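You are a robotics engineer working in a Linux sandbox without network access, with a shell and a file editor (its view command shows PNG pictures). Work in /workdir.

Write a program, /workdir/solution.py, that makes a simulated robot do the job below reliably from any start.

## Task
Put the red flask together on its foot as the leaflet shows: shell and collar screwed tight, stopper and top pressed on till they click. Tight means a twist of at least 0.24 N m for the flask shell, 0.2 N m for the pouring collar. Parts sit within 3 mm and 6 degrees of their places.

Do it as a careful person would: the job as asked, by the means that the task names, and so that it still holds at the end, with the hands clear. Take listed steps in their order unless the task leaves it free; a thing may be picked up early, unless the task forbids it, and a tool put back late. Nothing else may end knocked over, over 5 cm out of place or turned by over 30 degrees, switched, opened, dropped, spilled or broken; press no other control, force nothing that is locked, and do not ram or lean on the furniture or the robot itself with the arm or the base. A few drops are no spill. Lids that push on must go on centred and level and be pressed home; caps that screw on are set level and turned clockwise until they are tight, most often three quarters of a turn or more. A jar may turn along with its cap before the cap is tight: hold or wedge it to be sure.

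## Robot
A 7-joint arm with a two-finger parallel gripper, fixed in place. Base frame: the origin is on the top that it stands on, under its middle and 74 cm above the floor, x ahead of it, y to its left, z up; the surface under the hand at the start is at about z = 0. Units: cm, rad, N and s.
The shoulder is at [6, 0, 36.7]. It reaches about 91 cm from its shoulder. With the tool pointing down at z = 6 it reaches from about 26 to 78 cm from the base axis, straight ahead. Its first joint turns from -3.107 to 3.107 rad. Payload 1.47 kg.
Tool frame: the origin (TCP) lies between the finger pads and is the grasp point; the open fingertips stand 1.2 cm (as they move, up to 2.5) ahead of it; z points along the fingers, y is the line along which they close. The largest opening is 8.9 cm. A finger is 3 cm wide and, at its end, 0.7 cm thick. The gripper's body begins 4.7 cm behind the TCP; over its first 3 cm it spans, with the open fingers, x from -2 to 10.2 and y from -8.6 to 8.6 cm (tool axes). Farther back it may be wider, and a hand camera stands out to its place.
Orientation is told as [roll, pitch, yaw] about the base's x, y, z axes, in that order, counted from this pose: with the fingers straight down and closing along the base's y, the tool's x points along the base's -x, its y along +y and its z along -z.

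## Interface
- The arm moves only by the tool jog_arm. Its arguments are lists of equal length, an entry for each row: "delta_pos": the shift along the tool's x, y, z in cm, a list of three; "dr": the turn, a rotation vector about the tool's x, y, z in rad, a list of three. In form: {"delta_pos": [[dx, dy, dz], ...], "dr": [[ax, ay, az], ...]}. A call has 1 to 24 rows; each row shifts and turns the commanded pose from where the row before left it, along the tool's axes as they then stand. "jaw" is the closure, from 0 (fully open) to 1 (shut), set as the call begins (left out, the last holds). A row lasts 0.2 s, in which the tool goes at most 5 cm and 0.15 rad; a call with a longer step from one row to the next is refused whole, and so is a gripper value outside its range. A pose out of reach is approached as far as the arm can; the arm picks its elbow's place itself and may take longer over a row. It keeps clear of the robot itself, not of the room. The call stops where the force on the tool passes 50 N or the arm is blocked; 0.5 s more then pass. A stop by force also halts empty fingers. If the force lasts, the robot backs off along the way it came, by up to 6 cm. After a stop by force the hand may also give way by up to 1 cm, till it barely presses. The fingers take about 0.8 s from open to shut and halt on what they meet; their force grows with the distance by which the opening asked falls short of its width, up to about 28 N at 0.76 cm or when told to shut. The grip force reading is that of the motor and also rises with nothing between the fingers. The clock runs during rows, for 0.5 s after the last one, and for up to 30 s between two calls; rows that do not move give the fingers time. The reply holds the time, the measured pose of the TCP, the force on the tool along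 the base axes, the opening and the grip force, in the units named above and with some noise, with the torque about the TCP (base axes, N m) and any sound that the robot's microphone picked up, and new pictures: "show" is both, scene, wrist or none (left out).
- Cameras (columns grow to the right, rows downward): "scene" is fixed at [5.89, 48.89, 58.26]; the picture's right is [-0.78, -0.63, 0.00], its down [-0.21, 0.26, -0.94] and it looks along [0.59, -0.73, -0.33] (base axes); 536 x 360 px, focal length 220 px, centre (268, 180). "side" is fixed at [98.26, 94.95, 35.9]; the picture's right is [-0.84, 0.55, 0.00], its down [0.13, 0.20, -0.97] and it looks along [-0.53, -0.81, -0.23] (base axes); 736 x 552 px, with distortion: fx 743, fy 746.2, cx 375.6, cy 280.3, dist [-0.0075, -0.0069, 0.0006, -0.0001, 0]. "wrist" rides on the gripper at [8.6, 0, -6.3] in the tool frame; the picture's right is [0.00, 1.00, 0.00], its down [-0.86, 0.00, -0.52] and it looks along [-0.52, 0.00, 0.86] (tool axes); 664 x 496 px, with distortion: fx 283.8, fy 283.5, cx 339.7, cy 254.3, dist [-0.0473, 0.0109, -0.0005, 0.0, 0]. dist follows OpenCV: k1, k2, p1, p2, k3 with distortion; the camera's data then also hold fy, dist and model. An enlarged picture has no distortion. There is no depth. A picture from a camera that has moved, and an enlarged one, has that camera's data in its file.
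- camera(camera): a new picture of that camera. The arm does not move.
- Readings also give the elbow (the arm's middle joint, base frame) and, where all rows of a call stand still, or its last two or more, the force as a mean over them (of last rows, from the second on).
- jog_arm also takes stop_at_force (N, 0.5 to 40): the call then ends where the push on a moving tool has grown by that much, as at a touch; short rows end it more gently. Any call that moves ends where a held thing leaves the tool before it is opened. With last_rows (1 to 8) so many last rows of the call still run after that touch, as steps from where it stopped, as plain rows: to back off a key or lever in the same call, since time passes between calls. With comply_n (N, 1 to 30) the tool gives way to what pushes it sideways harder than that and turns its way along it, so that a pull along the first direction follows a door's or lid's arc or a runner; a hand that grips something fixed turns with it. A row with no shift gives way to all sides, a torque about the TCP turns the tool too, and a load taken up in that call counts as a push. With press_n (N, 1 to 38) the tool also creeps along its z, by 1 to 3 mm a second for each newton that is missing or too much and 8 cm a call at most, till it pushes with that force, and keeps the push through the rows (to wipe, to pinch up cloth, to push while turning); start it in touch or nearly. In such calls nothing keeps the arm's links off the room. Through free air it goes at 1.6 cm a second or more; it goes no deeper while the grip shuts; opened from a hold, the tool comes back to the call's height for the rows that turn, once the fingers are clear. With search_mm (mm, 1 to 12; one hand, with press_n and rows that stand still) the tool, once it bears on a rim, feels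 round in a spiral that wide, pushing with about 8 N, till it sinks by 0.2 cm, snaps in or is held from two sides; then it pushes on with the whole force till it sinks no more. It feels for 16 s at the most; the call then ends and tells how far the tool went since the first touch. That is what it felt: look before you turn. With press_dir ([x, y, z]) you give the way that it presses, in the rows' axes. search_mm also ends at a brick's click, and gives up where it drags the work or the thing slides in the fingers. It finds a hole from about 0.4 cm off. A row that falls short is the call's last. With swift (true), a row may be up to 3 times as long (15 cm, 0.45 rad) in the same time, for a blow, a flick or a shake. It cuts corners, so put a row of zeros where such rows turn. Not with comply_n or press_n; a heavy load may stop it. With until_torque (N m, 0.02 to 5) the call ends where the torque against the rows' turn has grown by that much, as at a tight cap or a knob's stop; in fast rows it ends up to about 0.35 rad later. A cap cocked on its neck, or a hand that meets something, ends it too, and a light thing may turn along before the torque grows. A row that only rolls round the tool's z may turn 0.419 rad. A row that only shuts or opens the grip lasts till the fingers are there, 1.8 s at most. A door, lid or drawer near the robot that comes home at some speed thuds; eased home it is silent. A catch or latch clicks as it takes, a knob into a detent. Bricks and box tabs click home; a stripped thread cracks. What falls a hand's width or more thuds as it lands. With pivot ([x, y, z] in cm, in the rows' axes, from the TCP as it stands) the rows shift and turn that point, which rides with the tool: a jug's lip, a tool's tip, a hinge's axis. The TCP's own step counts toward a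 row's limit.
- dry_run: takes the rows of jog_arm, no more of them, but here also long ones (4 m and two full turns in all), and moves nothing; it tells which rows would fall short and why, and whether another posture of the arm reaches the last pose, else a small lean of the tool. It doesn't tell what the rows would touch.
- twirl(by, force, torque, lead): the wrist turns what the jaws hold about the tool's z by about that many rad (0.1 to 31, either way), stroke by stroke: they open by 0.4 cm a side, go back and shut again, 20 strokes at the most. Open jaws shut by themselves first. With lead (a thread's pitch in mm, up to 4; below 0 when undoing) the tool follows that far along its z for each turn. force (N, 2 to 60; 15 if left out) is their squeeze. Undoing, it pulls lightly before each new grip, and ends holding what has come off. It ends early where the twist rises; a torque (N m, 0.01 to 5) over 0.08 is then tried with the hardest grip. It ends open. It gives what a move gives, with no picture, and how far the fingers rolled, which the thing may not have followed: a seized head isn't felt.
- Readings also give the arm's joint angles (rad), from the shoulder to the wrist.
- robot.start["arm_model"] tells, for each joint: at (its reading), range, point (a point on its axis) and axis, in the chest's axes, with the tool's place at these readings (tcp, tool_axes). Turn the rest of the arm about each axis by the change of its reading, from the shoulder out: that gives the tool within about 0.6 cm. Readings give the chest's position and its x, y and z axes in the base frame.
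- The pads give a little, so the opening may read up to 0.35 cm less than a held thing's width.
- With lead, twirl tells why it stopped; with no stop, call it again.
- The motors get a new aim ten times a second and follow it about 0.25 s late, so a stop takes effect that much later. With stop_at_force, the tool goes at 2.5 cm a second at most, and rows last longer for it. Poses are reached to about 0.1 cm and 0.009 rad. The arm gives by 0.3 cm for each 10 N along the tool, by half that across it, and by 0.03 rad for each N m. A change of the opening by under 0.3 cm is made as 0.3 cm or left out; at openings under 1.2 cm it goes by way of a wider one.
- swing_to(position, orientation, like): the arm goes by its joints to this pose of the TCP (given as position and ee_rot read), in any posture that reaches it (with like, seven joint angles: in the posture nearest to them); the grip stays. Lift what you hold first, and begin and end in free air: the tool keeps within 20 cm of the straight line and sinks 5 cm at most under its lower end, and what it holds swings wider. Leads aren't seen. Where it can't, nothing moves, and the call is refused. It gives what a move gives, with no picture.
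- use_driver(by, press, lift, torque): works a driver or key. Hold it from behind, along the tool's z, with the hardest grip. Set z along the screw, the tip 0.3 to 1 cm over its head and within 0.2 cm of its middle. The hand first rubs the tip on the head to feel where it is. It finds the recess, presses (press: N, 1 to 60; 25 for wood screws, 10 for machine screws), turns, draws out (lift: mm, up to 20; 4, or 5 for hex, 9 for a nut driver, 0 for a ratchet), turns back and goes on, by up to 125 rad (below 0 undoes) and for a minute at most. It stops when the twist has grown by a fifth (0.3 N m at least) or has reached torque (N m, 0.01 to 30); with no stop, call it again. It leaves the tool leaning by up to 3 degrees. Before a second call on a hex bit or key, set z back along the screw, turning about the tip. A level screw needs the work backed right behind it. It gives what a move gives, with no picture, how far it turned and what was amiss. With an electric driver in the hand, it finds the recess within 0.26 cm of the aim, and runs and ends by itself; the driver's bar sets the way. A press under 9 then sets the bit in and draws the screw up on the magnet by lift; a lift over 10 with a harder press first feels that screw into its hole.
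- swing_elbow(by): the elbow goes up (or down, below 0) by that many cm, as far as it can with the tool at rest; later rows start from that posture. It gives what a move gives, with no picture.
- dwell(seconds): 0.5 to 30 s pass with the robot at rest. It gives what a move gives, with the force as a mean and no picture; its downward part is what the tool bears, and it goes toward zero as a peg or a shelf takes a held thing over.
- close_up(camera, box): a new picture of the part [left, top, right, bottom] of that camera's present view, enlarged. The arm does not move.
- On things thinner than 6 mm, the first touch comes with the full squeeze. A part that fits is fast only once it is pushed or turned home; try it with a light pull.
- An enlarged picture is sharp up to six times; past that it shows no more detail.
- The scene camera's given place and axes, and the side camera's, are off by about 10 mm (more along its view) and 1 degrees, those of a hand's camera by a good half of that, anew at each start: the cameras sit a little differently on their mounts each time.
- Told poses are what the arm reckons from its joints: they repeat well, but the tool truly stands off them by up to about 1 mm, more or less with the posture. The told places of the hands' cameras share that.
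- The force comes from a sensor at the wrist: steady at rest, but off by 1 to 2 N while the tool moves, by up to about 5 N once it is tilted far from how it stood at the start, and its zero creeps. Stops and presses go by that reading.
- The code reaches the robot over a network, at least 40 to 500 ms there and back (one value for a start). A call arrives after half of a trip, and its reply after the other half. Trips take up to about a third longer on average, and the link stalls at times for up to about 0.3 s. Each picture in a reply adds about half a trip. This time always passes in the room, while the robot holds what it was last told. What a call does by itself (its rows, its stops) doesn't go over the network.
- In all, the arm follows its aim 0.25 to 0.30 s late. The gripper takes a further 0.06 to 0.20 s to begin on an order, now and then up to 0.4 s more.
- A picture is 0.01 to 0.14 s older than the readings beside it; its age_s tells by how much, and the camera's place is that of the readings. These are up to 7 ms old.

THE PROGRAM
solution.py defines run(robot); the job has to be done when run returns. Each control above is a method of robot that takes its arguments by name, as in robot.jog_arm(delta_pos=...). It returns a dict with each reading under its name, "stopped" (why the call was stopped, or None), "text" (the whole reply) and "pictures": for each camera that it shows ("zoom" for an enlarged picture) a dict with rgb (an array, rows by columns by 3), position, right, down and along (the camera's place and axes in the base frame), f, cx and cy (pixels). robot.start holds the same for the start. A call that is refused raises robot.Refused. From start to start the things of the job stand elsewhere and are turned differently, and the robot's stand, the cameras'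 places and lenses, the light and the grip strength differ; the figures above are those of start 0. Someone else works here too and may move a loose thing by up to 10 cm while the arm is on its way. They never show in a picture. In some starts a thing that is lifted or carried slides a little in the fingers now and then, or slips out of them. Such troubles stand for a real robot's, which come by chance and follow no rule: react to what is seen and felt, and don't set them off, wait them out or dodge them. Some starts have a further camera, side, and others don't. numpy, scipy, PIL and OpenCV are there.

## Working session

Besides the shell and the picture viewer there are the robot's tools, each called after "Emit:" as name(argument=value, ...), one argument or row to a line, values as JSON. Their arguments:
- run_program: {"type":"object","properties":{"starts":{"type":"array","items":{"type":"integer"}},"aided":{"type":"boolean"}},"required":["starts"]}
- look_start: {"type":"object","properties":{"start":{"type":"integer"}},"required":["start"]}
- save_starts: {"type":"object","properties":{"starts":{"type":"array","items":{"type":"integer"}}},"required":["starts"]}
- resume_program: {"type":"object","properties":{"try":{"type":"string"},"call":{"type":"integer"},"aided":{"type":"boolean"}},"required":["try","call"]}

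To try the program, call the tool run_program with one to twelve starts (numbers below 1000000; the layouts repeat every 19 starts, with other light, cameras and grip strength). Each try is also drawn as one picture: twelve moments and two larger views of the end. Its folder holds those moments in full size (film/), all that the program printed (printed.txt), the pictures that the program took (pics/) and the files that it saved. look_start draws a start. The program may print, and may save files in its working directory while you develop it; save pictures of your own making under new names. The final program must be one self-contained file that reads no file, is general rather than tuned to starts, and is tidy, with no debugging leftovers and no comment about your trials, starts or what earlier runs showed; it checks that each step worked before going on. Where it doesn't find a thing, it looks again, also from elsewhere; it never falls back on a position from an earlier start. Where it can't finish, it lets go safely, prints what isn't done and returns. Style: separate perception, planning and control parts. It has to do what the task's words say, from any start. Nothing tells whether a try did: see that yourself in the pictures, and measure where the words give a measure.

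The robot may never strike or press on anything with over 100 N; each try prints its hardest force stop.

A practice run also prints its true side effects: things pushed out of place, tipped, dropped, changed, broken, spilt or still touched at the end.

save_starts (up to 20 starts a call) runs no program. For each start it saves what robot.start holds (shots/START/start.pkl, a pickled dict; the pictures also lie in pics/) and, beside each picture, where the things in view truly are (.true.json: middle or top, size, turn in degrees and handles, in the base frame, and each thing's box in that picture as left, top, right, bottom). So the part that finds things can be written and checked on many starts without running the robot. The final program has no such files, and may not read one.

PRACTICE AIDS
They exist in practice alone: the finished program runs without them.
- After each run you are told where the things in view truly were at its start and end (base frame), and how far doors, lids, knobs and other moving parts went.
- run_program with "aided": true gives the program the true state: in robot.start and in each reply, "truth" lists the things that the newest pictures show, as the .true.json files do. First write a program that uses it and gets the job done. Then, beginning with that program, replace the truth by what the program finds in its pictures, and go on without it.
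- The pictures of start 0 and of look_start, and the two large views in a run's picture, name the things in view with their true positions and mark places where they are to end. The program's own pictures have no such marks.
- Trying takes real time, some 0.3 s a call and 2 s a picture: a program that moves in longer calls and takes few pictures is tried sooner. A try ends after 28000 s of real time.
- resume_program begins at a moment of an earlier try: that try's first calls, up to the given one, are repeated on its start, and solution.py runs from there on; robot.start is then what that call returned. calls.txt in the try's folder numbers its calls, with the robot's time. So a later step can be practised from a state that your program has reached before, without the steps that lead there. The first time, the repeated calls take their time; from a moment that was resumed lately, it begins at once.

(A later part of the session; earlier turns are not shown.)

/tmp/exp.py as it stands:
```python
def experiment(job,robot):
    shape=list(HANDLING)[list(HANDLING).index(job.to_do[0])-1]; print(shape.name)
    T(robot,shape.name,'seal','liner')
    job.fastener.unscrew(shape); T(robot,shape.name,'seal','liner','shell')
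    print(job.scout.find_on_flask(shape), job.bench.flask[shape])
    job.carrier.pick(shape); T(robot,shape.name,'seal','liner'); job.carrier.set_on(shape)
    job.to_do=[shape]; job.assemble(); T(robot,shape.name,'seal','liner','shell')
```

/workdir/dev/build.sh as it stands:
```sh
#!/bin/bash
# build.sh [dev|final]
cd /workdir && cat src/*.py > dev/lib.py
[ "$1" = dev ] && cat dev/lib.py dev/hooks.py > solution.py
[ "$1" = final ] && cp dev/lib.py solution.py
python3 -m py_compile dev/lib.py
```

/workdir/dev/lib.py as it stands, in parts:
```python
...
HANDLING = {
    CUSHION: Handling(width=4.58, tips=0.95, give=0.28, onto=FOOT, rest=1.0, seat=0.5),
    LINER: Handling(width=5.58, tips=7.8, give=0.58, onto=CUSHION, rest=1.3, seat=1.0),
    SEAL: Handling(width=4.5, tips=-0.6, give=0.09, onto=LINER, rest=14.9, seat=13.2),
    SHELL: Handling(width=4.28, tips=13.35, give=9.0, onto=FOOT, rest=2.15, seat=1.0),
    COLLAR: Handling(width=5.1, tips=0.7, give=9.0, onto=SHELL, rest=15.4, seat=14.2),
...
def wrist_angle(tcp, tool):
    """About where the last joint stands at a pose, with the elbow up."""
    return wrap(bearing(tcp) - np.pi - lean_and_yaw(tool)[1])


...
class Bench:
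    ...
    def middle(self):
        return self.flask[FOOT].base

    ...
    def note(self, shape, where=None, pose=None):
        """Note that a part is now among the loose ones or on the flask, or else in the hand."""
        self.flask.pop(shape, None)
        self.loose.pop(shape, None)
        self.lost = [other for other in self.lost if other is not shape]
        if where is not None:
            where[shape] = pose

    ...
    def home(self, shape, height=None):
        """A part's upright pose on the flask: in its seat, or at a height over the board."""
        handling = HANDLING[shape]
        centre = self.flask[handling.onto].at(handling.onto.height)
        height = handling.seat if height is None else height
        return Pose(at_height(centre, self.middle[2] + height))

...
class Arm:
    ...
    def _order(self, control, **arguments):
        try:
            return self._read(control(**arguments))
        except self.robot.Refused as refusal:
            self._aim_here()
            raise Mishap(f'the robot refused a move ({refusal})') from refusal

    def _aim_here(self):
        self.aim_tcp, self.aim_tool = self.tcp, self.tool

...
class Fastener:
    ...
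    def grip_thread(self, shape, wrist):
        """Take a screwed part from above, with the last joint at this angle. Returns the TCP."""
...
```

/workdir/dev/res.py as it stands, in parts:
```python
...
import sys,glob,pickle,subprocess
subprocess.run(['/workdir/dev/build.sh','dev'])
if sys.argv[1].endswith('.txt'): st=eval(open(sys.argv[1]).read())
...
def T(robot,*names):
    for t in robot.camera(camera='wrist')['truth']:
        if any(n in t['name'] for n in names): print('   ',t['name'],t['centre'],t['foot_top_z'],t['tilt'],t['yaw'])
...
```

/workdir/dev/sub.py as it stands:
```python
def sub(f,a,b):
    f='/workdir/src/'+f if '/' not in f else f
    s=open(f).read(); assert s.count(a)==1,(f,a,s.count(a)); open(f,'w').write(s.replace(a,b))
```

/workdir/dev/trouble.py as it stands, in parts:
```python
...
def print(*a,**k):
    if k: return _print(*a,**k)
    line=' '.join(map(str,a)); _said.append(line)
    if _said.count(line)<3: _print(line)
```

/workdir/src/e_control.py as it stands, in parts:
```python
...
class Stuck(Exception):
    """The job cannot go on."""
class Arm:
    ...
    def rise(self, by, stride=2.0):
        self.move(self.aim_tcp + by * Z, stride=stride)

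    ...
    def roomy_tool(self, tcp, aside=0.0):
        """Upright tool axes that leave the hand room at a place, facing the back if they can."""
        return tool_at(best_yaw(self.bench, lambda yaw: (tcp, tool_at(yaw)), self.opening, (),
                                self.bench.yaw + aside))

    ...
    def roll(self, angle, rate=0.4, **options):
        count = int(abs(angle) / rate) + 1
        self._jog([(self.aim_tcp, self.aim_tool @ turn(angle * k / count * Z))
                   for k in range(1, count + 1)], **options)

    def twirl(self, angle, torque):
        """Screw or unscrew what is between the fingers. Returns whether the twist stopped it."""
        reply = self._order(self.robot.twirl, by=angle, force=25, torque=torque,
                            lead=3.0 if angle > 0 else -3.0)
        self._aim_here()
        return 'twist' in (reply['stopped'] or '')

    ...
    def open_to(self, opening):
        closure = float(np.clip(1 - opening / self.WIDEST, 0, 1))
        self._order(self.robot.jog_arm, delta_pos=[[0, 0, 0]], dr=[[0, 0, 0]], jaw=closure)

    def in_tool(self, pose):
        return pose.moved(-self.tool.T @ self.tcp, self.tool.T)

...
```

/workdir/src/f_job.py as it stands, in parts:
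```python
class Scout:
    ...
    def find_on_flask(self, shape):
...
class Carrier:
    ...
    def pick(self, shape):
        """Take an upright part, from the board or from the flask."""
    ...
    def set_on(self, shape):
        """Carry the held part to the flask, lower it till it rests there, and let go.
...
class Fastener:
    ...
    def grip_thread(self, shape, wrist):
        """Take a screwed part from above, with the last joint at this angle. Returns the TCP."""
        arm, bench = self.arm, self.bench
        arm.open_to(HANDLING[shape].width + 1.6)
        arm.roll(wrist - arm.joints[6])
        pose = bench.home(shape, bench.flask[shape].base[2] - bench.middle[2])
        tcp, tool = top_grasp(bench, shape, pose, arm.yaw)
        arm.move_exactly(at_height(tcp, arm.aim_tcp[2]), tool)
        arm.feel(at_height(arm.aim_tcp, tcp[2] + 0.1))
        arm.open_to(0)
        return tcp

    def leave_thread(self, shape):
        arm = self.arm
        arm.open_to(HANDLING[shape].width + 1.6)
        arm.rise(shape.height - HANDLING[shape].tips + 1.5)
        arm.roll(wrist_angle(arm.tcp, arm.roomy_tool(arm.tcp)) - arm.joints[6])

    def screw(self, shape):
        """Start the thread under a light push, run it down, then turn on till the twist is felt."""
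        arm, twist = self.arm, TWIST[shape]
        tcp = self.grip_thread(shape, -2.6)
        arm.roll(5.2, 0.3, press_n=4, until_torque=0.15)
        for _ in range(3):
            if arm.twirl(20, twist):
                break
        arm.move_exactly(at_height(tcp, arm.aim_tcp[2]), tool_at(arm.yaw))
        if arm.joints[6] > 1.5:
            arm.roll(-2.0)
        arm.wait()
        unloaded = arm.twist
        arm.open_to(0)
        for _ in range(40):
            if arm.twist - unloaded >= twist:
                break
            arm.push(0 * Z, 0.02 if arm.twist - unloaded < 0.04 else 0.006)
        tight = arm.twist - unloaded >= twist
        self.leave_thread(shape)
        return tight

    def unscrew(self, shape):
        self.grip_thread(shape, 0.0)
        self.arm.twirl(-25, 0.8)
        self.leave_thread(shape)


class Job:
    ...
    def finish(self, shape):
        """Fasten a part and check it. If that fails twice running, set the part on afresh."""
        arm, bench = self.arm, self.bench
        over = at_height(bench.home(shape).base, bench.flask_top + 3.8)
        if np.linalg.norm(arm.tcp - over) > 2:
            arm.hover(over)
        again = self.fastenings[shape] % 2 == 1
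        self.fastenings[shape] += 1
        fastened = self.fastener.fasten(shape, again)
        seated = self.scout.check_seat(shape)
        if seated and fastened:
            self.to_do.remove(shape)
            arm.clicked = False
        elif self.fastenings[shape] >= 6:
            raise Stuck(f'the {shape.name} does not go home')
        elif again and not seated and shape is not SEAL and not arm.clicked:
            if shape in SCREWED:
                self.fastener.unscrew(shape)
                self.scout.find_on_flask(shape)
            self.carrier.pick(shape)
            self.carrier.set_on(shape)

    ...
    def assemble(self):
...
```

Emit:
resume_program(
  try="059_start226",
  call=263,
  aided=true,
)

```text
start 226: the program crashed; ended at 657 s after 85 calls; force stops 0; side effects: fk collar is still touched; picture: runs/066_start226/film.png
truly, at the start (base frame, cm): rubber cushion middle [54.0, 25.2, 3.3], turned -135.0 degrees; glass liner middle [44.4, -1.3, 9.3], turned -135.0 degrees; neck seal middle [60.7, 31.2, 3.7], turned -135.0 degrees; flask shell middle [36.6, -9.1, 9.8], turned -135.0 degrees; pouring collar middle [35.6, 7.6, 3.7], turned -135.0 degrees; flask stopper middle [29.2, 1.2, 4.2], turned -135.0 degrees; flask top middle [63.9, 21.0, 4.8], turned -135.0 degrees; flask foot middle [49.0, 11.8, 3.5], turned -135.0 degrees; flask board middle [49.0, 11.8, 1.8], turned -135.0 degrees
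truly, at the end (base frame, cm): rubber cushion middle [49.1, 11.8, 5.1], turned -81.0 degrees; glass liner middle [49.2, 11.7, 11.5], turned -17.0 degrees; neck seal middle [49.2, 11.8, 17.2], turned -77.0 degrees; flask shell middle [49.1, 11.8, 12.1], turned -81.0 degrees; pouring collar middle [49.2, 11.8, 19.9], turned 36.0 degrees; flask stopper middle [29.2, 1.2, 4.2], turned -135.0 degrees; flask top middle [63.9, 21.0, 4.8], turned -135.0 degrees; flask foot middle [49.1, 11.8, 4.8], turned -81.0 degrees; flask board middle [49.0, 11.8, 1.8], turned -135.0 degrees; flask leaflet middle [86.5, 11.1, 13.3], turned -135.0 degrees
collar
    glass liner [48.9, 11.7, 10.2] [3.4, 17.1] 0 -73.0
    neck seal [49.0, 11.8, 15.9] [15.6, 16.2] 0 -133.0
    pouring collar [49.0, 11.8, 17.9] [16.6, 19.2] 0 -172.0
    glass liner [49.0, 11.7, 10.2] [3.4, 17.1] 0 -69.0
    neck seal [49.0, 11.8, 15.9] [15.6, 16.2] 0 -129.0
    flask shell [49.0, 11.8, 10.8] [3.4, 18.2] 0 -133.0
    pouring collar [49.0, 11.8, 18.7] [17.4, 20.0] 0 -16.0
True Pose(base=array([49.02982465, 11.73417504, 17.35593349]), axis=array([5.85755910e-04, 1.44643358e-03, 9.99998782e-01]))
    glass liner [48.9, 11.8, 12.0] [5.2, 18.9] 0 -69.0
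    neck seal [49.0, 11.8, 17.7] [17.4, 18.0] 0 -129.0
    pouring collar [49.0, 11.9, 20.5] [19.2, 21.8] 0 -16.0
Traceback (most recent call last):
  File "solution.py", line 1910, in run
    try: _run(spy)
         ~~~~^^^^^
  File "solution.py", line 1935, in _run
    try: experiment(job,robot)
         ~~~~~~~~~~^^^^^^^^^^^
  File "solution.py", line 1924, in experiment
    job.carrier.pick(shape); T(robot,shape.name,'seal','liner'); job.carrier.set_on(shape)
                                                                 ~~~~~~~~~~~~~~~~~~^^^^^^^
  File "solution.py", line 1899, in w
    try: r=fn(self,*a,**k)
           ~~^^^^^^^^^^^^^
  File "solution.py", line 1619, in set_on
    raise Mishap('it does not go into its place')
<run_path>.Mishap: it does not go into its place
```

```bash
cd /workdir && cut -c1-330 $(ls -d runs/* | tail -1)/log.txt | sed 's/ j=.*el=[^ ]*//' | grep -v "dwell\|GLANCE" | head -14; python3 dev/res.py 059_start226 222 /tmp/exp.py
```

```text
== unscrew collar (call 1)
2 jog_a jaw=0.25 n=1 t=506.4 p=[48.98,11.8,23.98] e=[0.002,-0.002,-0.775] F=[-0.6,-0.1,-0.2] Tz=0.01 w=6.68 g=0.1
3 jog_a n=6 t=508.2 p=[49.0,11.8,23.97] e=[0.002,-0.002,-2.873] F=[-0.6,-0.2,-0.3] Tz=0.0 w=6.68 g=0.0
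4 jog_a n=1 t=509.1 p=[48.99,11.79,23.97] e=[0.002,-0.001,-2.868] F=[-0.5,-0.2,-0.4] Tz=0.0 w=6.68 g=0.1
5 jog_a stop_at_force=3.0 n=9 t=511.6 p=[48.93,11.75,19.72] e=[0.002,-0.001,-2.868] F=[-0.5,0.0,-0.3] Tz=0.01 w=6.68 g=0.1
6 jog_a jaw=1.0 n=1 t=513.4 p=[48.92,11.77,19.72] e=[0.004,-0.001,-2.868] F=[-0.2,0.3,0.1] Tz=0.01 w=5.04 g=28.0
   TRUEMOVE pouring collar [49.0, 11.8, 17.9] [49.0, 11.8, 18.7] 0 during flask stopper
7 twirl by=-25 force=25 torque=0.8 lead=-3.0 t=581.4 p=[49.0,11.78,20.4] e=[0.0,-0.002,-0.082] F=[-0.7,0.3,0.2] Tz=0.01 w=7.52 g=0.0 fingers rolled: -15.359 strokes: 6
8 jog_a jaw=0.25 n=1 t=582.5 p=[49.0,11.78,20.4] e=[0.0,-0.002,-0.082] F=[-0.4,0.3,0.2] Tz=0.01 w=6.72 g=0.1
9 jog_a n=2 t=583.5 p=[48.98,11.76,23.83] e=[0.0,-0.002,-0.082] F=[-0.3,0.1,-0.3] Tz=0.01 w=6.72 g=0.0
10 jog_a n=2 t=584.7 p=[49.0,11.78,23.82] e=[0.0,-0.002,-0.777] F=[-0.8,0.1,0.0] Tz=0.01 w=6.72 g=0.0
== find_on_flask collar (call 11)
12 jog_a n=2 t=586.1 p=[48.96,11.78,24.86] e=[0.0,-0.002,-0.782] F=[-0.8,0.1,-0.3] Tz=0.01 w=6.72 g=0.0
   FIT@13 collar 0.66 ev 128 base [49.03, 11.73, 17.36] axis [0.001, 0.001, 1.0] moved [-0.08, 0.0, -0.73] err [0.03, -0.06, -0.04] tilt 0
```

Emit:
resume_program(
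  try="059_start226",
  call=222,
  aided=true,
)

```text
start 226: the program crashed; ended at 564 s after 103 calls; force stops 0; side effects: fk shell is still touched; picture: runs/067_start226/film.png
truly, at the start (base frame, cm): rubber cushion middle [54.0, 25.2, 3.3], turned -135.0 degrees; glass liner middle [44.4, -1.3, 9.3], turned -135.0 degrees; neck seal middle [60.7, 31.2, 3.7], turned -135.0 degrees; flask shell middle [36.6, -9.1, 9.8], turned -135.0 degrees; pouring collar middle [35.6, 7.6, 3.7], turned -135.0 degrees; flask stopper middle [29.2, 1.2, 4.2], turned -135.0 degrees; flask top middle [63.9, 21.0, 4.8], turned -135.0 degrees; flask foot middle [49.0, 11.8, 3.5], turned -135.0 degrees; flask board middle [49.0, 11.8, 1.8], turned -135.0 degrees
truly, at the end (base frame, cm): rubber cushion middle [49.3, 11.7, 5.1], turned -81.0 degrees; glass liner middle [49.4, 11.6, 11.5], turned -16.0 degrees; neck seal middle [49.4, 11.8, 17.2], turned -76.0 degrees; flask shell middle [49.3, 11.7, 12.9], turned 76.0 degrees; pouring collar middle [35.6, 7.6, 3.7], turned -135.0 degrees; flask stopper middle [29.2, 1.2, 4.2], turned -135.0 degrees; flask top middle [63.9, 21.0, 4.8], turned -135.0 degrees; flask foot middle [49.2, 11.7, 4.8], turned -80.0 degrees; flask board middle [49.0, 11.8, 1.8], turned -135.0 degrees; flask leaflet middle [86.5, 11.1, 13.3], turned -135.0 degrees
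shell
    glass liner [49.0, 11.7, 10.2] [3.4, 17.1] 0 -73.0
    neck seal [49.1, 11.8, 15.9] [15.6, 16.2] 0 -133.0
    flask shell [49.0, 11.8, 10.8] [3.4, 18.2] 0 -135.0
    glass liner [49.0, 11.7, 10.2] [3.4, 17.1] 0 -68.0
    neck seal [49.1, 11.8, 15.9] [15.6, 16.2] 0 -128.0
    flask shell [49.0, 11.8, 11.6] [4.2, 19.0] 0 23.0
True Pose(base=array([48.95366543, 11.80060012,  4.24693635]), axis=array([ 0.00134406, -0.00138394,  0.99999814]))
    glass liner [49.0, 11.7, 12.1] [5.2, 19.0] 0 -68.0
    neck seal [49.1, 11.7, 17.7] [17.4, 18.1] 0 -128.0
    flask shell [49.0, 11.8, 13.4] [6.0, 20.8] 0 23.0
Traceback (most recent call last):
  File "solution.py", line 1910, in run
    try: _run(spy)
         ~~~~^^^^^
  File "solution.py", line 1935, in _run
    try: experiment(job,robot)
         ~~~~~~~~~~^^^^^^^^^^^
  File "solution.py", line 1924, in experiment
    job.carrier.pick(shape); T(robot,shape.name,'seal','liner'); job.carrier.set_on(shape)
                                                                 ~~~~~~~~~~~~~~~~~~^^^^^^^
  File "solution.py", line 1899, in w
    try: r=fn(self,*a,**k)
           ~~^^^^^^^^^^^^^
  File "solution.py", line 1619, in set_on
    raise Mishap('it does not go into its place')
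<run_path>.Mishap: it does not go into its place
```

```bash
cd /workdir && cut -c1-330 $(ls -d runs/* | tail -1)/log.txt | sed 's/ j=.*el=[^ ]*//' | grep -v "dwell\|GLANCE" | head -14
```

```text
== unscrew shell (call 1)
2 jog_a jaw=0.34 n=1 t=384.1 p=[49.0,11.82,22.97] e=[-0.001,-0.003,-0.766] F=[0.3,-0.1,0.0] Tz=-0.01 w=5.88 g=0.1
3 jog_a n=6 t=386.0 p=[49.04,11.78,22.98] e=[0.005,0.0,-2.861] F=[0.1,0.3,-0.1] Tz=0.0 w=5.88 g=0.0
4 jog_a n=1 t=386.9 p=[49.04,11.77,22.96] e=[-0.002,-0.005,-2.855] F=[0.0,0.0,0.3] Tz=0.0 w=5.88 g=0.1
5 jog_a stop_at_force=3.0 n=8 t=389.2 p=[49.05,11.68,19.28] e=[-0.002,-0.005,-2.855] F=[0.4,-0.3,0.0] Tz=0.0 w=5.88 g=0.0
6 jog_a jaw=1.0 n=1 t=391.0 p=[49.04,11.72,19.3] e=[0.0,-0.005,-2.855] F=[-0.2,0.3,0.2] Tz=0.01 w=4.28 g=27.3
   TRUEMOVE flask shell [49.0, 11.8, 10.8] [49.0, 11.8, 11.6] 0 during pouring collar
7 twirl by=-25 force=25 torque=0.8 lead=-3.0 t=458.8 p=[49.01,11.77,20.02] e=[0.01,-0.012,-0.079] F=[-0.3,-0.1,0.5] Tz=0.01 w=6.4 g=0.2 fingers rolled: -15.359 strokes: 6
8 jog_a jaw=0.34 n=1 t=460.0 p=[49.01,11.77,20.01] e=[0.01,-0.012,-0.079] F=[0.0,-0.3,0.4] Tz=0.01 w=5.92 g=0.1
9 jog_a n=2 t=461.1 p=[49.0,11.79,22.99] e=[0.01,-0.012,-0.079] F=[0.0,-0.1,-0.1] Tz=0.0 w=5.92 g=0.0
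10 jog_a n=2 t=462.3 p=[49.04,11.78,22.96] e=[0.014,-0.005,-0.777] F=[-0.3,0.2,0.1] Tz=0.0 w=5.92 g=0.0
== find_on_flask shell (call 11)
12 jog_a n=2 t=464.0 p=[49.03,11.78,23.82] e=[-0.002,0.0,-0.782] F=[-0.4,-0.2,-0.4] Tz=0.0 w=5.92 g=0.0
   FIT@13 shell 0.68 ev 209 base [48.95, 11.8, 4.25] axis [0.001, -0.001, 1.0] moved [0.07, -0.01, -0.82] err [-0.04, -0.01, 0.05] tilt 0
```

```bash
cd /workdir && for r in 066 067; do cut -c1-150 runs/$r*/log.txt | sed 's/ j=.*el=[^ ]*//' | grep -B2 -A1 "jog_a n=7 " | head -4; done; cat > /tmp/exp.py <<'E'
def experiment(job,robot):
    shape=list(HANDLING)[list(HANDLING).index(job.to_do[0])-1]; a=job.arm
    job.fastener.grip_thread(shape,0.0)
    for k in range(3):
        r=a._order(robot.twirl,by=-12,force=25,torque=0.8,lead=-3.0); a._aim_here()
        print(r['stopped'],'|',[l for l in r['text'].split('\n') if not l.startswith(('joint','elbow','chest','truth','ee_','wrist'))]); T(robot,shape.name,'foot')
E
python3 dev/res.py 059_start226 263 /tmp/exp.py
```

```text
   TRUEMOVE pouring collar [49.0, 11.8, 18.7] [49.0, 11.9, 20.5] 0 during flask stopper
   TRUEMOVE flask foot [49.0, 11.8, 3.5] [49.0, 11.8, 5.3] 0 during flask stopper
22 jog_a n=7 t=599.3 p=[49.09,11.78,22.08] e=[0.0,-0.002,-0.782] F=[-0.4,0.6,-2.6] Tz=0.01 w=5.08 g=28.0
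   FIT@23 collar 0.60 ev 78 base [48.97, 11.81, 19.19] axis [0.002, 0.002, 1.0] moved [0.02, -0.03, -0.03] err [-0.02, -0.08, -0.01] tilt 0
   TRUEMOVE flask shell [49.0, 11.8, 11.6] [49.0, 11.8, 13.4] 0 during pouring collar
   TRUEMOVE flask foot [49.0, 11.8, 3.5] [49.0, 11.8, 5.4] 0 during pouring collar
22 jog_a n=7 t=478.3 p=[48.97,11.8,21.75] e=[-0.002,0.0,-0.782] F=[-0.5,0.0,-2.7] Tz=0.0 w=4.24 g=27.6
   FIT@23 shell 0.68 ev 178 base [48.99, 11.79, 6.09] axis [-0.0, -0.005, 1.0] moved [-0.02, 0.01, -0.07] err [-0.01, -0.04, 0.09] tilt 0
```

Emit:
resume_program(
  try="059_start226",
  call=263,
  aided=true,
)

```text
start 226: the program ran to its end; ended at 679 s after 13 calls; force stops 0; side effects: none; picture: runs/068_start226/film.png
truly, at the start (base frame, cm): rubber cushion middle [54.0, 25.2, 3.3], turned -135.0 degrees; glass liner middle [44.4, -1.3, 9.3], turned -135.0 degrees; neck seal middle [60.7, 31.2, 3.7], turned -135.0 degrees; flask shell middle [36.6, -9.1, 9.8], turned -135.0 degrees; pouring collar middle [35.6, 7.6, 3.7], turned -135.0 degrees; flask stopper middle [29.2, 1.2, 4.2], turned -135.0 degrees; flask top middle [63.9, 21.0, 4.8], turned -135.0 degrees; flask foot middle [49.0, 11.8, 3.5], turned -135.0 degrees; flask board middle [49.0, 11.8, 1.8], turned -135.0 degrees
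truly, at the end (base frame, cm): glass liner middle [49.0, 11.7, 10.2], turned -69.0 degrees; flask shell middle [49.0, 11.8, 11.4], turned -169.0 degrees; pouring collar middle [49.0, 11.8, 19.4], turned -52.0 degrees; flask stopper middle [29.2, 1.2, 4.2], turned -135.0 degrees; flask top middle [63.9, 21.0, 4.8], turned -135.0 degrees; flask foot middle [49.0, 11.8, 3.5], turned -133.0 degrees; flask board middle [49.0, 11.8, 1.8], turned -135.0 degrees; flask leaflet middle [86.5, 11.1, 13.3], turned -135.0 degrees
None | ['clock: 567.1', 'position: [49.02, 11.83, 20.34]', 'ft_force: [-0.3, -0.2, 0.1]', 'mean force: [-0.56, 0.02, 0.1]', 'width: 7.52', 'gripper_force: 0.0', 'fingers rolled: -12.008', 'strokes: 5']
    pouring collar [49.0, 11.8, 18.5] [17.2, 19.8] 0 152.0
    flask foot [49.0, 11.8, 3.5] [2.4, 4.6] 0 -133.0
it has come off its thread and is still held | ['clock: 614.4', 'position: [48.88, 11.77, 21.18]', 'ft_force: [-0.3, 0.2, -0.3]', 'width: 5.0', 'gripper_force: 27.8', 'fingers rolled: -9.599', 'strokes: 4', 'stopped: it has come off its thread and is still held']
    pouring collar [48.9, 11.7, 19.4] [18.0, 20.8] 1 -18.0
    flask foot [49.0, 11.8, 3.5] [2.4, 4.6] 0 -133.0
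None | ['clock: 678.5', 'position: [48.84, 11.78, 21.97]', 'ft_force: [-0.6, 0.3, -0.4]', 'mean force: [-0.41, 0.29, -0.51]', 'width: 7.48', 'gripper_force: 0.2', 'fingers rolled: -12.008', 'strokes: 5']
    pouring collar [49.0, 11.8, 19.4] [18.1, 20.7] 0 -52.0
    flask foot [49.0, 11.8, 3.5] [2.4, 4.6] 0 -133.0
```

```bash
cd /workdir && cat > /tmp/ed.py <<'E'
import sys; sys.path.insert(0,'/workdir/dev')
from sub import sub
C,J='src/e_control.py','src/f_job.py'
sub(C,'''what is between the fingers. Returns whether the twist stopped it."""''','''what is between the fingers. Returns why that ended early, if it did."""''')
sub(C,"return 'twist' in (reply['stopped'] or '')","return reply['stopped'] or ''")
sub(J,"            if arm.twirl(20, twist):","            if 'twist' in arm.twirl(20, twist):")
s=open(J).read()
a=s.index('    def leave_thread('); b=s.index('    def screw('); s=s[:a]+s[b:]; open(J,'w').write(s)
sub(J,'''        self.leave_thread(shape)
        return tight
''','''        arm.open_to(HANDLING[shape].width + 1.6)
        arm.rise(shape.height - HANDLING[shape].tips + 1.5)
        arm.roll(wrist_angle(arm.tcp, arm.roomy_tool(arm.tcp)) - arm.joints[6])
        return tight
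''')
sub(J,'''        self.grip_thread(shape, 0.0)
        self.arm.twirl(-25, 0.8)
        self.leave_thread(shape)
''','''        """Undo a part till it comes off its thread, and keep hold of it."""
        arm, bench = self.arm, self.bench
        self.grip_thread(shape, 0.0)
        pose = arm.in_tool(bench.home(shape, bench.flask[shape].base[2] - bench.middle[2]))
        if not any('come off' in arm.twirl(-12, 0.8) for _ in range(3)):
            raise Stuck(f'the {shape.name} is jammed on its thread')
        bench.note(shape)
        arm.held = shape, pose
''')
sub(J,'''                self.fastener.unscrew(shape)
                self.scout.find_on_flask(shape)
            self.carrier.pick(shape)
''','''                self.fastener.unscrew(shape)
            else:
                self.carrier.pick(shape)
''')
E
python3 /tmp/ed.py; awk 'length>100{print FILENAME": "FNR}' src/*.py; cat > /tmp/exp.py <<'E'
def experiment(job,robot):
    shape=list(HANDLING)[list(HANDLING).index(job.to_do[0])-1]; print(shape.name)
    job.fastener.unscrew(shape); T(robot,shape.name,'seal','liner','shell','foot')
    job.carrier.set_on(shape); T(robot,shape.name,'seal','liner','shell','foot')
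    job.to_do=[shape]; job.assemble()
E
python3 dev/res.py 059_start226 263 /tmp/exp.py
```

```text
(no output)
```

Emit:
resume_program(
  try="059_start226",
  call=263,
  aided=true,
)

```text
start 226: the program ran to its end; ended at 720 s after 40 calls; force stops 0; side effects: none; picture: runs/069_start226/film.png
truly, at the start (base frame, cm): rubber cushion middle [54.0, 25.2, 3.3], turned -135.0 degrees; glass liner middle [44.4, -1.3, 9.3], turned -135.0 degrees; neck seal middle [60.7, 31.2, 3.7], turned -135.0 degrees; flask shell middle [36.6, -9.1, 9.8], turned -135.0 degrees; pouring collar middle [35.6, 7.6, 3.7], turned -135.0 degrees; flask stopper middle [29.2, 1.2, 4.2], turned -135.0 degrees; flask top middle [63.9, 21.0, 4.8], turned -135.0 degrees; flask foot middle [49.0, 11.8, 3.5], turned -135.0 degrees; flask board middle [49.0, 11.8, 1.8], turned -135.0 degrees
truly, at the end (base frame, cm): glass liner middle [48.9, 11.7, 10.2], turned -73.0 degrees; flask shell middle [49.0, 11.8, 10.8], turned -138.0 degrees; pouring collar middle [49.0, 11.8, 17.9], turned -62.0 degrees; flask stopper middle [29.2, 1.2, 4.2], turned -135.0 degrees; flask top middle [63.9, 21.0, 4.8], turned -135.0 degrees; flask foot middle [49.0, 11.8, 3.5], turned -137.0 degrees; flask board middle [49.0, 11.8, 1.8], turned -135.0 degrees; flask leaflet middle [86.5, 11.1, 13.3], turned -135.0 degrees
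collar
    glass liner [48.9, 11.7, 10.2] [3.4, 17.1] 0 -69.0
    flask shell [49.0, 11.8, 10.8] [3.4, 18.2] 0 -133.0
    pouring collar [48.9, 11.8, 19.5] [18.1, 20.9] 2 -19.0
    flask foot [49.0, 11.8, 3.5] [2.4, 4.6] 0 -133.0
    glass liner [48.9, 11.7, 10.2] [3.4, 17.1] 0 -69.0
    flask shell [49.0, 11.8, 10.8] [3.4, 18.2] 0 -134.0
    pouring collar [49.0, 11.8, 18.8] [17.5, 20.1] 0 -56.0
    flask foot [49.0, 11.8, 3.5] [2.4, 4.6] 0 -133.0
```

```bash
cd /workdir && cut -c1-230 $(ls -d runs/* | tail -1)/log.txt | sed 's/ j=.*el=[^ ]*//' | grep -v "dwell\|GLANCE\|jog_a n=1 " | head -34; python3 dev/res.py 059_start226 222 /tmp/exp.py
```

```text
== unscrew collar (call 0)
1 jog_a jaw=0.25 n=1 t=506.1 p=[48.95,11.78,23.97] e=[0.002,-0.002,-0.775] F=[-0.7,0.0,-0.2] Tz=0.01 w=6.68 g=0.1
2 jog_a n=6 t=508.0 p=[48.97,11.78,23.96] e=[0.002,-0.002,-2.876] F=[0.0,-0.2,-0.2] Tz=0.01 w=6.68 g=0.1
4 jog_a stop_at_force=3.0 n=9 t=511.4 p=[48.93,11.72,19.72] e=[0.002,-0.002,-2.871] F=[-0.5,-0.1,0.3] Tz=0.01 w=6.68 g=0.1
5 jog_a jaw=1.0 n=1 t=513.2 p=[48.98,11.8,19.71] e=[0.004,-0.002,-2.871] F=[-0.9,-0.1,0.4] Tz=0.01 w=5.04 g=27.4
   TRUEMOVE pouring collar [49.0, 11.8, 17.9] [49.0, 11.8, 18.5] 0 during flask stopper
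6 twirl by=-12 force=25 torque=0.8 lead=-3.0 t=566.1 p=[48.97,11.81,20.31] e=[-0.002,-0.014,-0.303] F=[-0.8,-0.1,0.1] Tz=0.01 w=7.52 g=0.0 fingers rolled: -12.008 strokes: 5
   TRUEMOVE pouring collar [49.0, 11.8, 18.5] [48.9, 11.8, 19.5] 2 during flask stopper
7 twirl by=-12 force=25 torque=0.8 lead=-3.0 t=611.7 p=[48.95,11.83,21.37] e=[0.014,-0.019,-0.133] F=[-0.1,0.4,-0.2] Tz=0.01 w=5.0 g=27.5 fingers rolled: -9.599 strokes: 4 stopped: i
== set_on collar (call 8)
   TRUEMOVE pouring collar [48.9, 11.8, 19.5] [48.9, 11.8, 20.9] 1 during flask stopper
9 jog_a n=6 t=613.9 p=[48.98,11.77,22.78] e=[0.003,-0.002,-0.78] F=[-0.5,0.2,-0.4] Tz=0.02 w=5.0 g=28.4
   FIT@10 collar 0.64 ev 93 base [48.93, 11.76, 19.59] axis [0.003, 0.02, 1.0] moved [0.04, -0.05, 0.13] err [0.03, -0.02, -0.01] tilt 1
   TRUEMOVE pouring collar [48.9, 11.8, 20.9] [49.0, 11.7, 20.0] 0 during flask stopper
   TRUEMOVE pouring collar [49.0, 11.9, 20.0] [49.0, 11.8, 18.8] 0 during flask stopper
13 jog_a stop_at_force=3 n=11 t=618.9 p=[49.02,11.78,20.72] e=[0.019,0.009,-0.781] F=[-0.3,-0.2,0.3] Tz=0.01 w=5.0 g=27.6 TOUCH
14 jog_a jaw=0.27 n=1 t=620.2 p=[49.02,11.78,20.71] e=[0.019,0.009,-0.781] F=[-0.5,-0.2,-0.4] Tz=0.02 w=6.44 g=0.1
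15 jog_a n=4 t=621.6 p=[49.04,11.76,23.96] e=[0.004,-0.001,-0.78] F=[-0.3,0.9,0.1] Tz=0.01 w=6.44 g=0.0
   FIT@16 collar 0.65 ev 121 base [49.0, 11.75, 17.55] axis [0.001, 0.001, 1.0] moved [-0.07, -0.05, -0.01] err [0.0, -0.05, 0.05] tilt 0
== fasten collar  (call 17)
18 jog_a jaw=0.25 n=1 t=624.2 p=[49.02,11.75,23.91] e=[0.004,-0.001,-0.78] F=[-0.4,0.6,-0.3] Tz=0.02 w=6.72 g=0.1
19 jog_a n=2 t=625.3 p=[49.0,11.71,23.89] e=[0.003,-0.002,-0.263] F=[-0.4,0.4,-0.5] Tz=0.02 w=6.72 g=0.0
21 jog_a stop_at_force=3.0 n=7 t=628.3 p=[48.97,11.85,20.67] e=[-0.005,0.002,-0.274] F=[-0.1,0.1,0.0] Tz=0.02 w=6.72 g=0.0
22 jog_a jaw=1.0 n=1 t=630.2 p=[48.95,11.84,20.68] e=[-0.004,0.002,-0.274] F=[-0.1,0.1,0.1] Tz=0.02 w=5.08 g=27.4
23 jog_a press_n=4 until_torque=0.15 n=18 t=634.5 p=[49.0,11.79,20.41] e=[-0.003,0.0,0.806] F=[-1.9,0.0,4.2] Tz=0.06 w=5.08 g=28.1
24 twirl by=20 force=25 torque=0.31 lead=3.0 t=705.1 p=[49.01,11.84,19.76] e=[-0.002,-0.017,-2.547] F=[-0.3,-0.1,-0.4] Tz=0.01 w=7.52 g=0.0 fingers rolled: 13.509 strokes: 7 stopped: 
27 jog_a jaw=1.0 n=1 t=709.6 p=[48.91,11.77,19.75] e=[0.005,0.002,-2.547] F=[-0.2,0.3,-0.3] Tz=0.01 w=5.08 g=28.2
34 jog_a jaw=0.25 n=1 t=716.2 p=[48.94,11.77,19.75] e=[0.005,0.002,-2.629] F=[-0.3,0.4,-0.8] Tz=0.01 w=6.72 g=0.2
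35 jog_a n=2 t=717.3 p=[48.93,11.79,23.16] e=[0.005,0.002,-2.629] F=[-0.2,0.2,-0.9] Tz=0.01 w=6.72 g=0.0
36 jog_a n=5 t=719.0 p=[48.96,11.81,23.16] e=[0.003,0.002,-0.766] F=[0.3,0.3,-0.4] Tz=0.01 w=6.72 g=0.1
   -> fasten True
== check_seat collar (call 36)
   FIT@38 collar 0.66 ev 128 base [49.03, 11.73, 16.63] axis [-0.001, 0.002, 1.0] moved [-0.08, -0.01, -0.0] err [0.03, -0.07, 0.03] tilt 0
   -> check_seat True
```

Emit:
resume_program(
  try="059_start226",
  call=222,
  aided=true,
)

```text
start 226: the program ran to its end; ended at 603 s after 37 calls; force stops 0; side effects: none; picture: runs/070_start226/film.png
truly, at the start (base frame, cm): rubber cushion middle [54.0, 25.2, 3.3], turned -135.0 degrees; glass liner middle [44.4, -1.3, 9.3], turned -135.0 degrees; neck seal middle [60.7, 31.2, 3.7], turned -135.0 degrees; flask shell middle [36.6, -9.1, 9.8], turned -135.0 degrees; pouring collar middle [35.6, 7.6, 3.7], turned -135.0 degrees; flask stopper middle [29.2, 1.2, 4.2], turned -135.0 degrees; flask top middle [63.9, 21.0, 4.8], turned -135.0 degrees; flask foot middle [49.0, 11.8, 3.5], turned -135.0 degrees; flask board middle [49.0, 11.8, 1.8], turned -135.0 degrees
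truly, at the end (base frame, cm): glass liner middle [49.0, 11.7, 10.2], turned -73.0 degrees; neck seal middle [49.1, 11.8, 15.9], turned -133.0 degrees; flask shell middle [49.0, 11.8, 10.8], turned -16.0 degrees; pouring collar middle [35.6, 7.6, 3.7], turned -135.0 degrees; flask stopper middle [29.2, 1.2, 4.2], turned -135.0 degrees; flask top middle [63.9, 21.0, 4.8], turned -135.0 degrees; flask foot middle [49.0, 11.8, 3.5], turned -137.0 degrees; flask board middle [49.0, 11.8, 1.8], turned -135.0 degrees; flask leaflet middle [86.5, 11.1, 13.3], turned -135.0 degrees
shell
    glass liner [49.0, 11.7, 10.2] [3.4, 17.1] 0 -68.0
    neck seal [49.1, 11.8, 15.9] [15.6, 16.2] 0 -128.0
    flask shell [49.0, 11.8, 12.3] [4.9, 19.8] 0 22.0
    flask foot [49.0, 11.8, 3.5] [2.4, 4.6] 0 -133.0
    glass liner [49.0, 11.7, 10.2] [3.4, 17.1] 0 -68.0
    neck seal [49.1, 11.8, 15.9] [15.6, 16.2] 0 -128.0
    flask shell [49.0, 11.8, 11.7] [4.3, 19.1] 0 -17.0
    flask foot [49.0, 11.8, 3.5] [2.4, 4.6] 0 -133.0
```

```bash
cd /workdir && dev/build.sh final && cp solution.py dev/good_v4.py && grep -c "" solution.py && grep -n "truth\|_Spy\|_ST\b\|leave_thread\|open(" solution.py; sed -n '/^class Fastener/,$p' solution.py | sed -n '1,150p'
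```

```text
1840
class Fastener:
    """Presses and screws parts home that rest on the flask. The hand starts and ends over it."""

    def __init__(self, arm, bench):
        self.arm, self.bench = arm, bench

    def fasten(self, shape, again):
        """Returns whether the part's own sign was met: its twist, or its click."""
        arm = self.arm
        if again and shape not in SCREWED:
            arm.roll(np.pi / 2 if arm.joints[6] < 0 else -np.pi / 2)
        if shape is CUSHION:
            self.seat_cushion()
        elif shape is SEAL:
            self.press(self.bench.home(SEAL).at(SEAL.height), 3.8, 36 if again else 26)
        elif shape in SCREWED:
            return self.screw(shape)
        elif shape in LATCHED:
            self.press(self.bench.flask[shape].at(shape.height), 0.8 * shape.radius - 0.3, 42)
            arm.open_to(7.0)
            return arm.clicked
        return True

    def press(self, top, opening, limit):
        """Press down with the fingertips, till a click or a force."""
        arm = self.arm
        arm.open_to(opening)
        arm.move_exactly(at_height(top, arm.aim_tcp[2]), tool_at(arm.yaw))
        arm.wait()
        unloaded = arm.force
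        lowest = at_height(arm.aim_tcp, top[2] + finger_reach(opening) - 1.0)
        if not arm.feel(lowest, force=2, stride=0.3):
            raise Mishap('the fingers found nothing to press')
        touch = arm.aim_tcp
        for _ in range(30):
            load = arm.force - unloaded
            if arm.clicked or load[2] > limit:
                break
            arm.push(at_height(0.7 * (top - arm.tcp) + 0.012 * load, -0.2))
        arm.move(at_height(touch, arm.tcp[2] + 0.1), stride=0.4)
        if arm.squeeze > 1.5:   # a soft ring has wedged itself between the fingers
            arm.release()
        arm.rise(1.5, stride=0.5)

    def seat_cushion(self):
        """Press the cushion down by its floor, drawing it to the middle of the foot."""
        arm, middle = self.arm, self.bench.middle
        floor = self.bench.flask[CUSHION].at(CUSHION_FLOOR)
        arm.open_to(0)
        arm.move_exactly(at_height(floor, arm.aim_tcp[2]), tool_at(arm.yaw))
        arm.feel(at_height(arm.aim_tcp, floor[2] + finger_reach(0) - 0.6), force=2, stride=0.25)
        if level_gap(floor, middle) > 0.15:
            beyond = middle + 0.3 * (middle - floor)
            arm.feel(at_height(beyond, arm.aim_tcp[2] - 0.1), force=6, stride=0.1)
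            arm.feel(arm.aim_tcp - 0.8 * Z, force=3, stride=0.2)
        arm.rise(2.5, stride=1.0)
        arm.open_to(6.0)

    def grip_thread(self, shape, wrist):
        """Take a screwed part from above, with the last joint at this angle. Returns the TCP."""
        arm, bench = self.arm, self.bench
        arm.open_to(HANDLING[shape].width + 1.6)
        arm.roll(wrist - arm.joints[6])
        pose = bench.home(shape, bench.flask[shape].base[2] - bench.middle[2])
        tcp, tool = top_grasp(bench, shape, pose, arm.yaw)
        arm.move_exactly(at_height(tcp, arm.aim_tcp[2]), tool)
        arm.feel(at_height(arm.aim_tcp, tcp[2] + 0.1))
        arm.open_to(0)
        return tcp

    def screw(self, shape):
        """Start the thread under a light push, run it down, then turn on till the twist is felt."""
        arm, twist = self.arm, TWIST[shape]
        tcp = self.grip_thread(shape, -2.6)
        arm.roll(5.2, 0.3, press_n=4, until_torque=0.15)
        for _ in range(3):
            if 'twist' in arm.twirl(20, twist):
                break
        arm.move_exactly(at_height(tcp, arm.aim_tcp[2]), tool_at(arm.yaw))
        if arm.joints[6] > 1.5:
            arm.roll(-2.0)
        arm.wait()
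        unloaded = arm.twist
        arm.open_to(0)
        for _ in range(40):
            if arm.twist - unloaded >= twist:
                break
            arm.push(0 * Z, 0.02 if arm.twist - unloaded < 0.04 else 0.006)
        tight = arm.twist - unloaded >= twist
        arm.open_to(HANDLING[shape].width + 1.6)
        arm.rise(shape.height - HANDLING[shape].tips + 1.5)
        arm.roll(wrist_angle(arm.tcp, arm.roomy_tool(arm.tcp)) - arm.joints[6])
        return tight

    def unscrew(self, shape):
        """Undo a part till it comes off its thread, and keep hold of it."""
        arm, bench = self.arm, self.bench
        self.grip_thread(shape, 0.0)
        pose = arm.in_tool(bench.home(shape, bench.flask[shape].base[2] - bench.middle[2]))
        if not any('come off' in arm.twirl(-12, 0.8) for _ in range(3)):
            raise Stuck(f'the {shape.name} is jammed on its thread')
        bench.note(shape)
        arm.held = shape, pose


class Job:
    """The leaflet's steps in their order, each checked before the next."""
    STEPS_FOR_A_PART = 36

    def __init__(self, robot):
        self.bench = Bench()
        self.arm = Arm(robot, self.bench)
        self.scout = Scout(self.arm, Eyes(robot, self.arm), self.bench)
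        self.carrier = Carrier(self.arm, self.scout, self.bench)
        self.fastener = Fastener(self.arm, self.bench)
        self.to_do, self.steps, self.fastenings = list(HANDLING), Counter(), Counter()
        self.shaken = False   # whether a part has fallen since the flask was last seen in order

    def prepare(self):
        for _ in range(3):
            try:
                return self.scout.survey()
            except Mishap as mishap:
                print(f'Survey: {mishap}; looking again.')
        raise Stuck('the work place could not be made out')

    def advance(self, shape):
        """Do the one thing that a part needs next."""
        arm, bench = self.arm, self.bench
        if arm.swerve > 0.9 and shape not in bench.flask:
            arm.untwist()
        if bench.lost:
            self.scout.locate_lost()
        elif shape in bench.loose and self.shaken:
            self.review()
        elif shape in bench.loose and lies_awkwardly(bench, shape):
            self.carrier.rescue(shape)
        elif shape in bench.loose or not bench.is_set_on(shape):
            self.carrier.pick(shape)
            self.carrier.set_on(shape)
        else:
            self.finish(shape)

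    def finish(self, shape):
        """Fasten a part and check it. If that fails twice running, set the part on afresh."""
        arm, bench = self.arm, self.bench
        over = at_height(bench.home(shape).base, bench.flask_top + 3.8)
        if np.linalg.norm(arm.tcp - over) > 2:
            arm.hover(over)
        again = self.fastenings[shape] % 2 == 1
```

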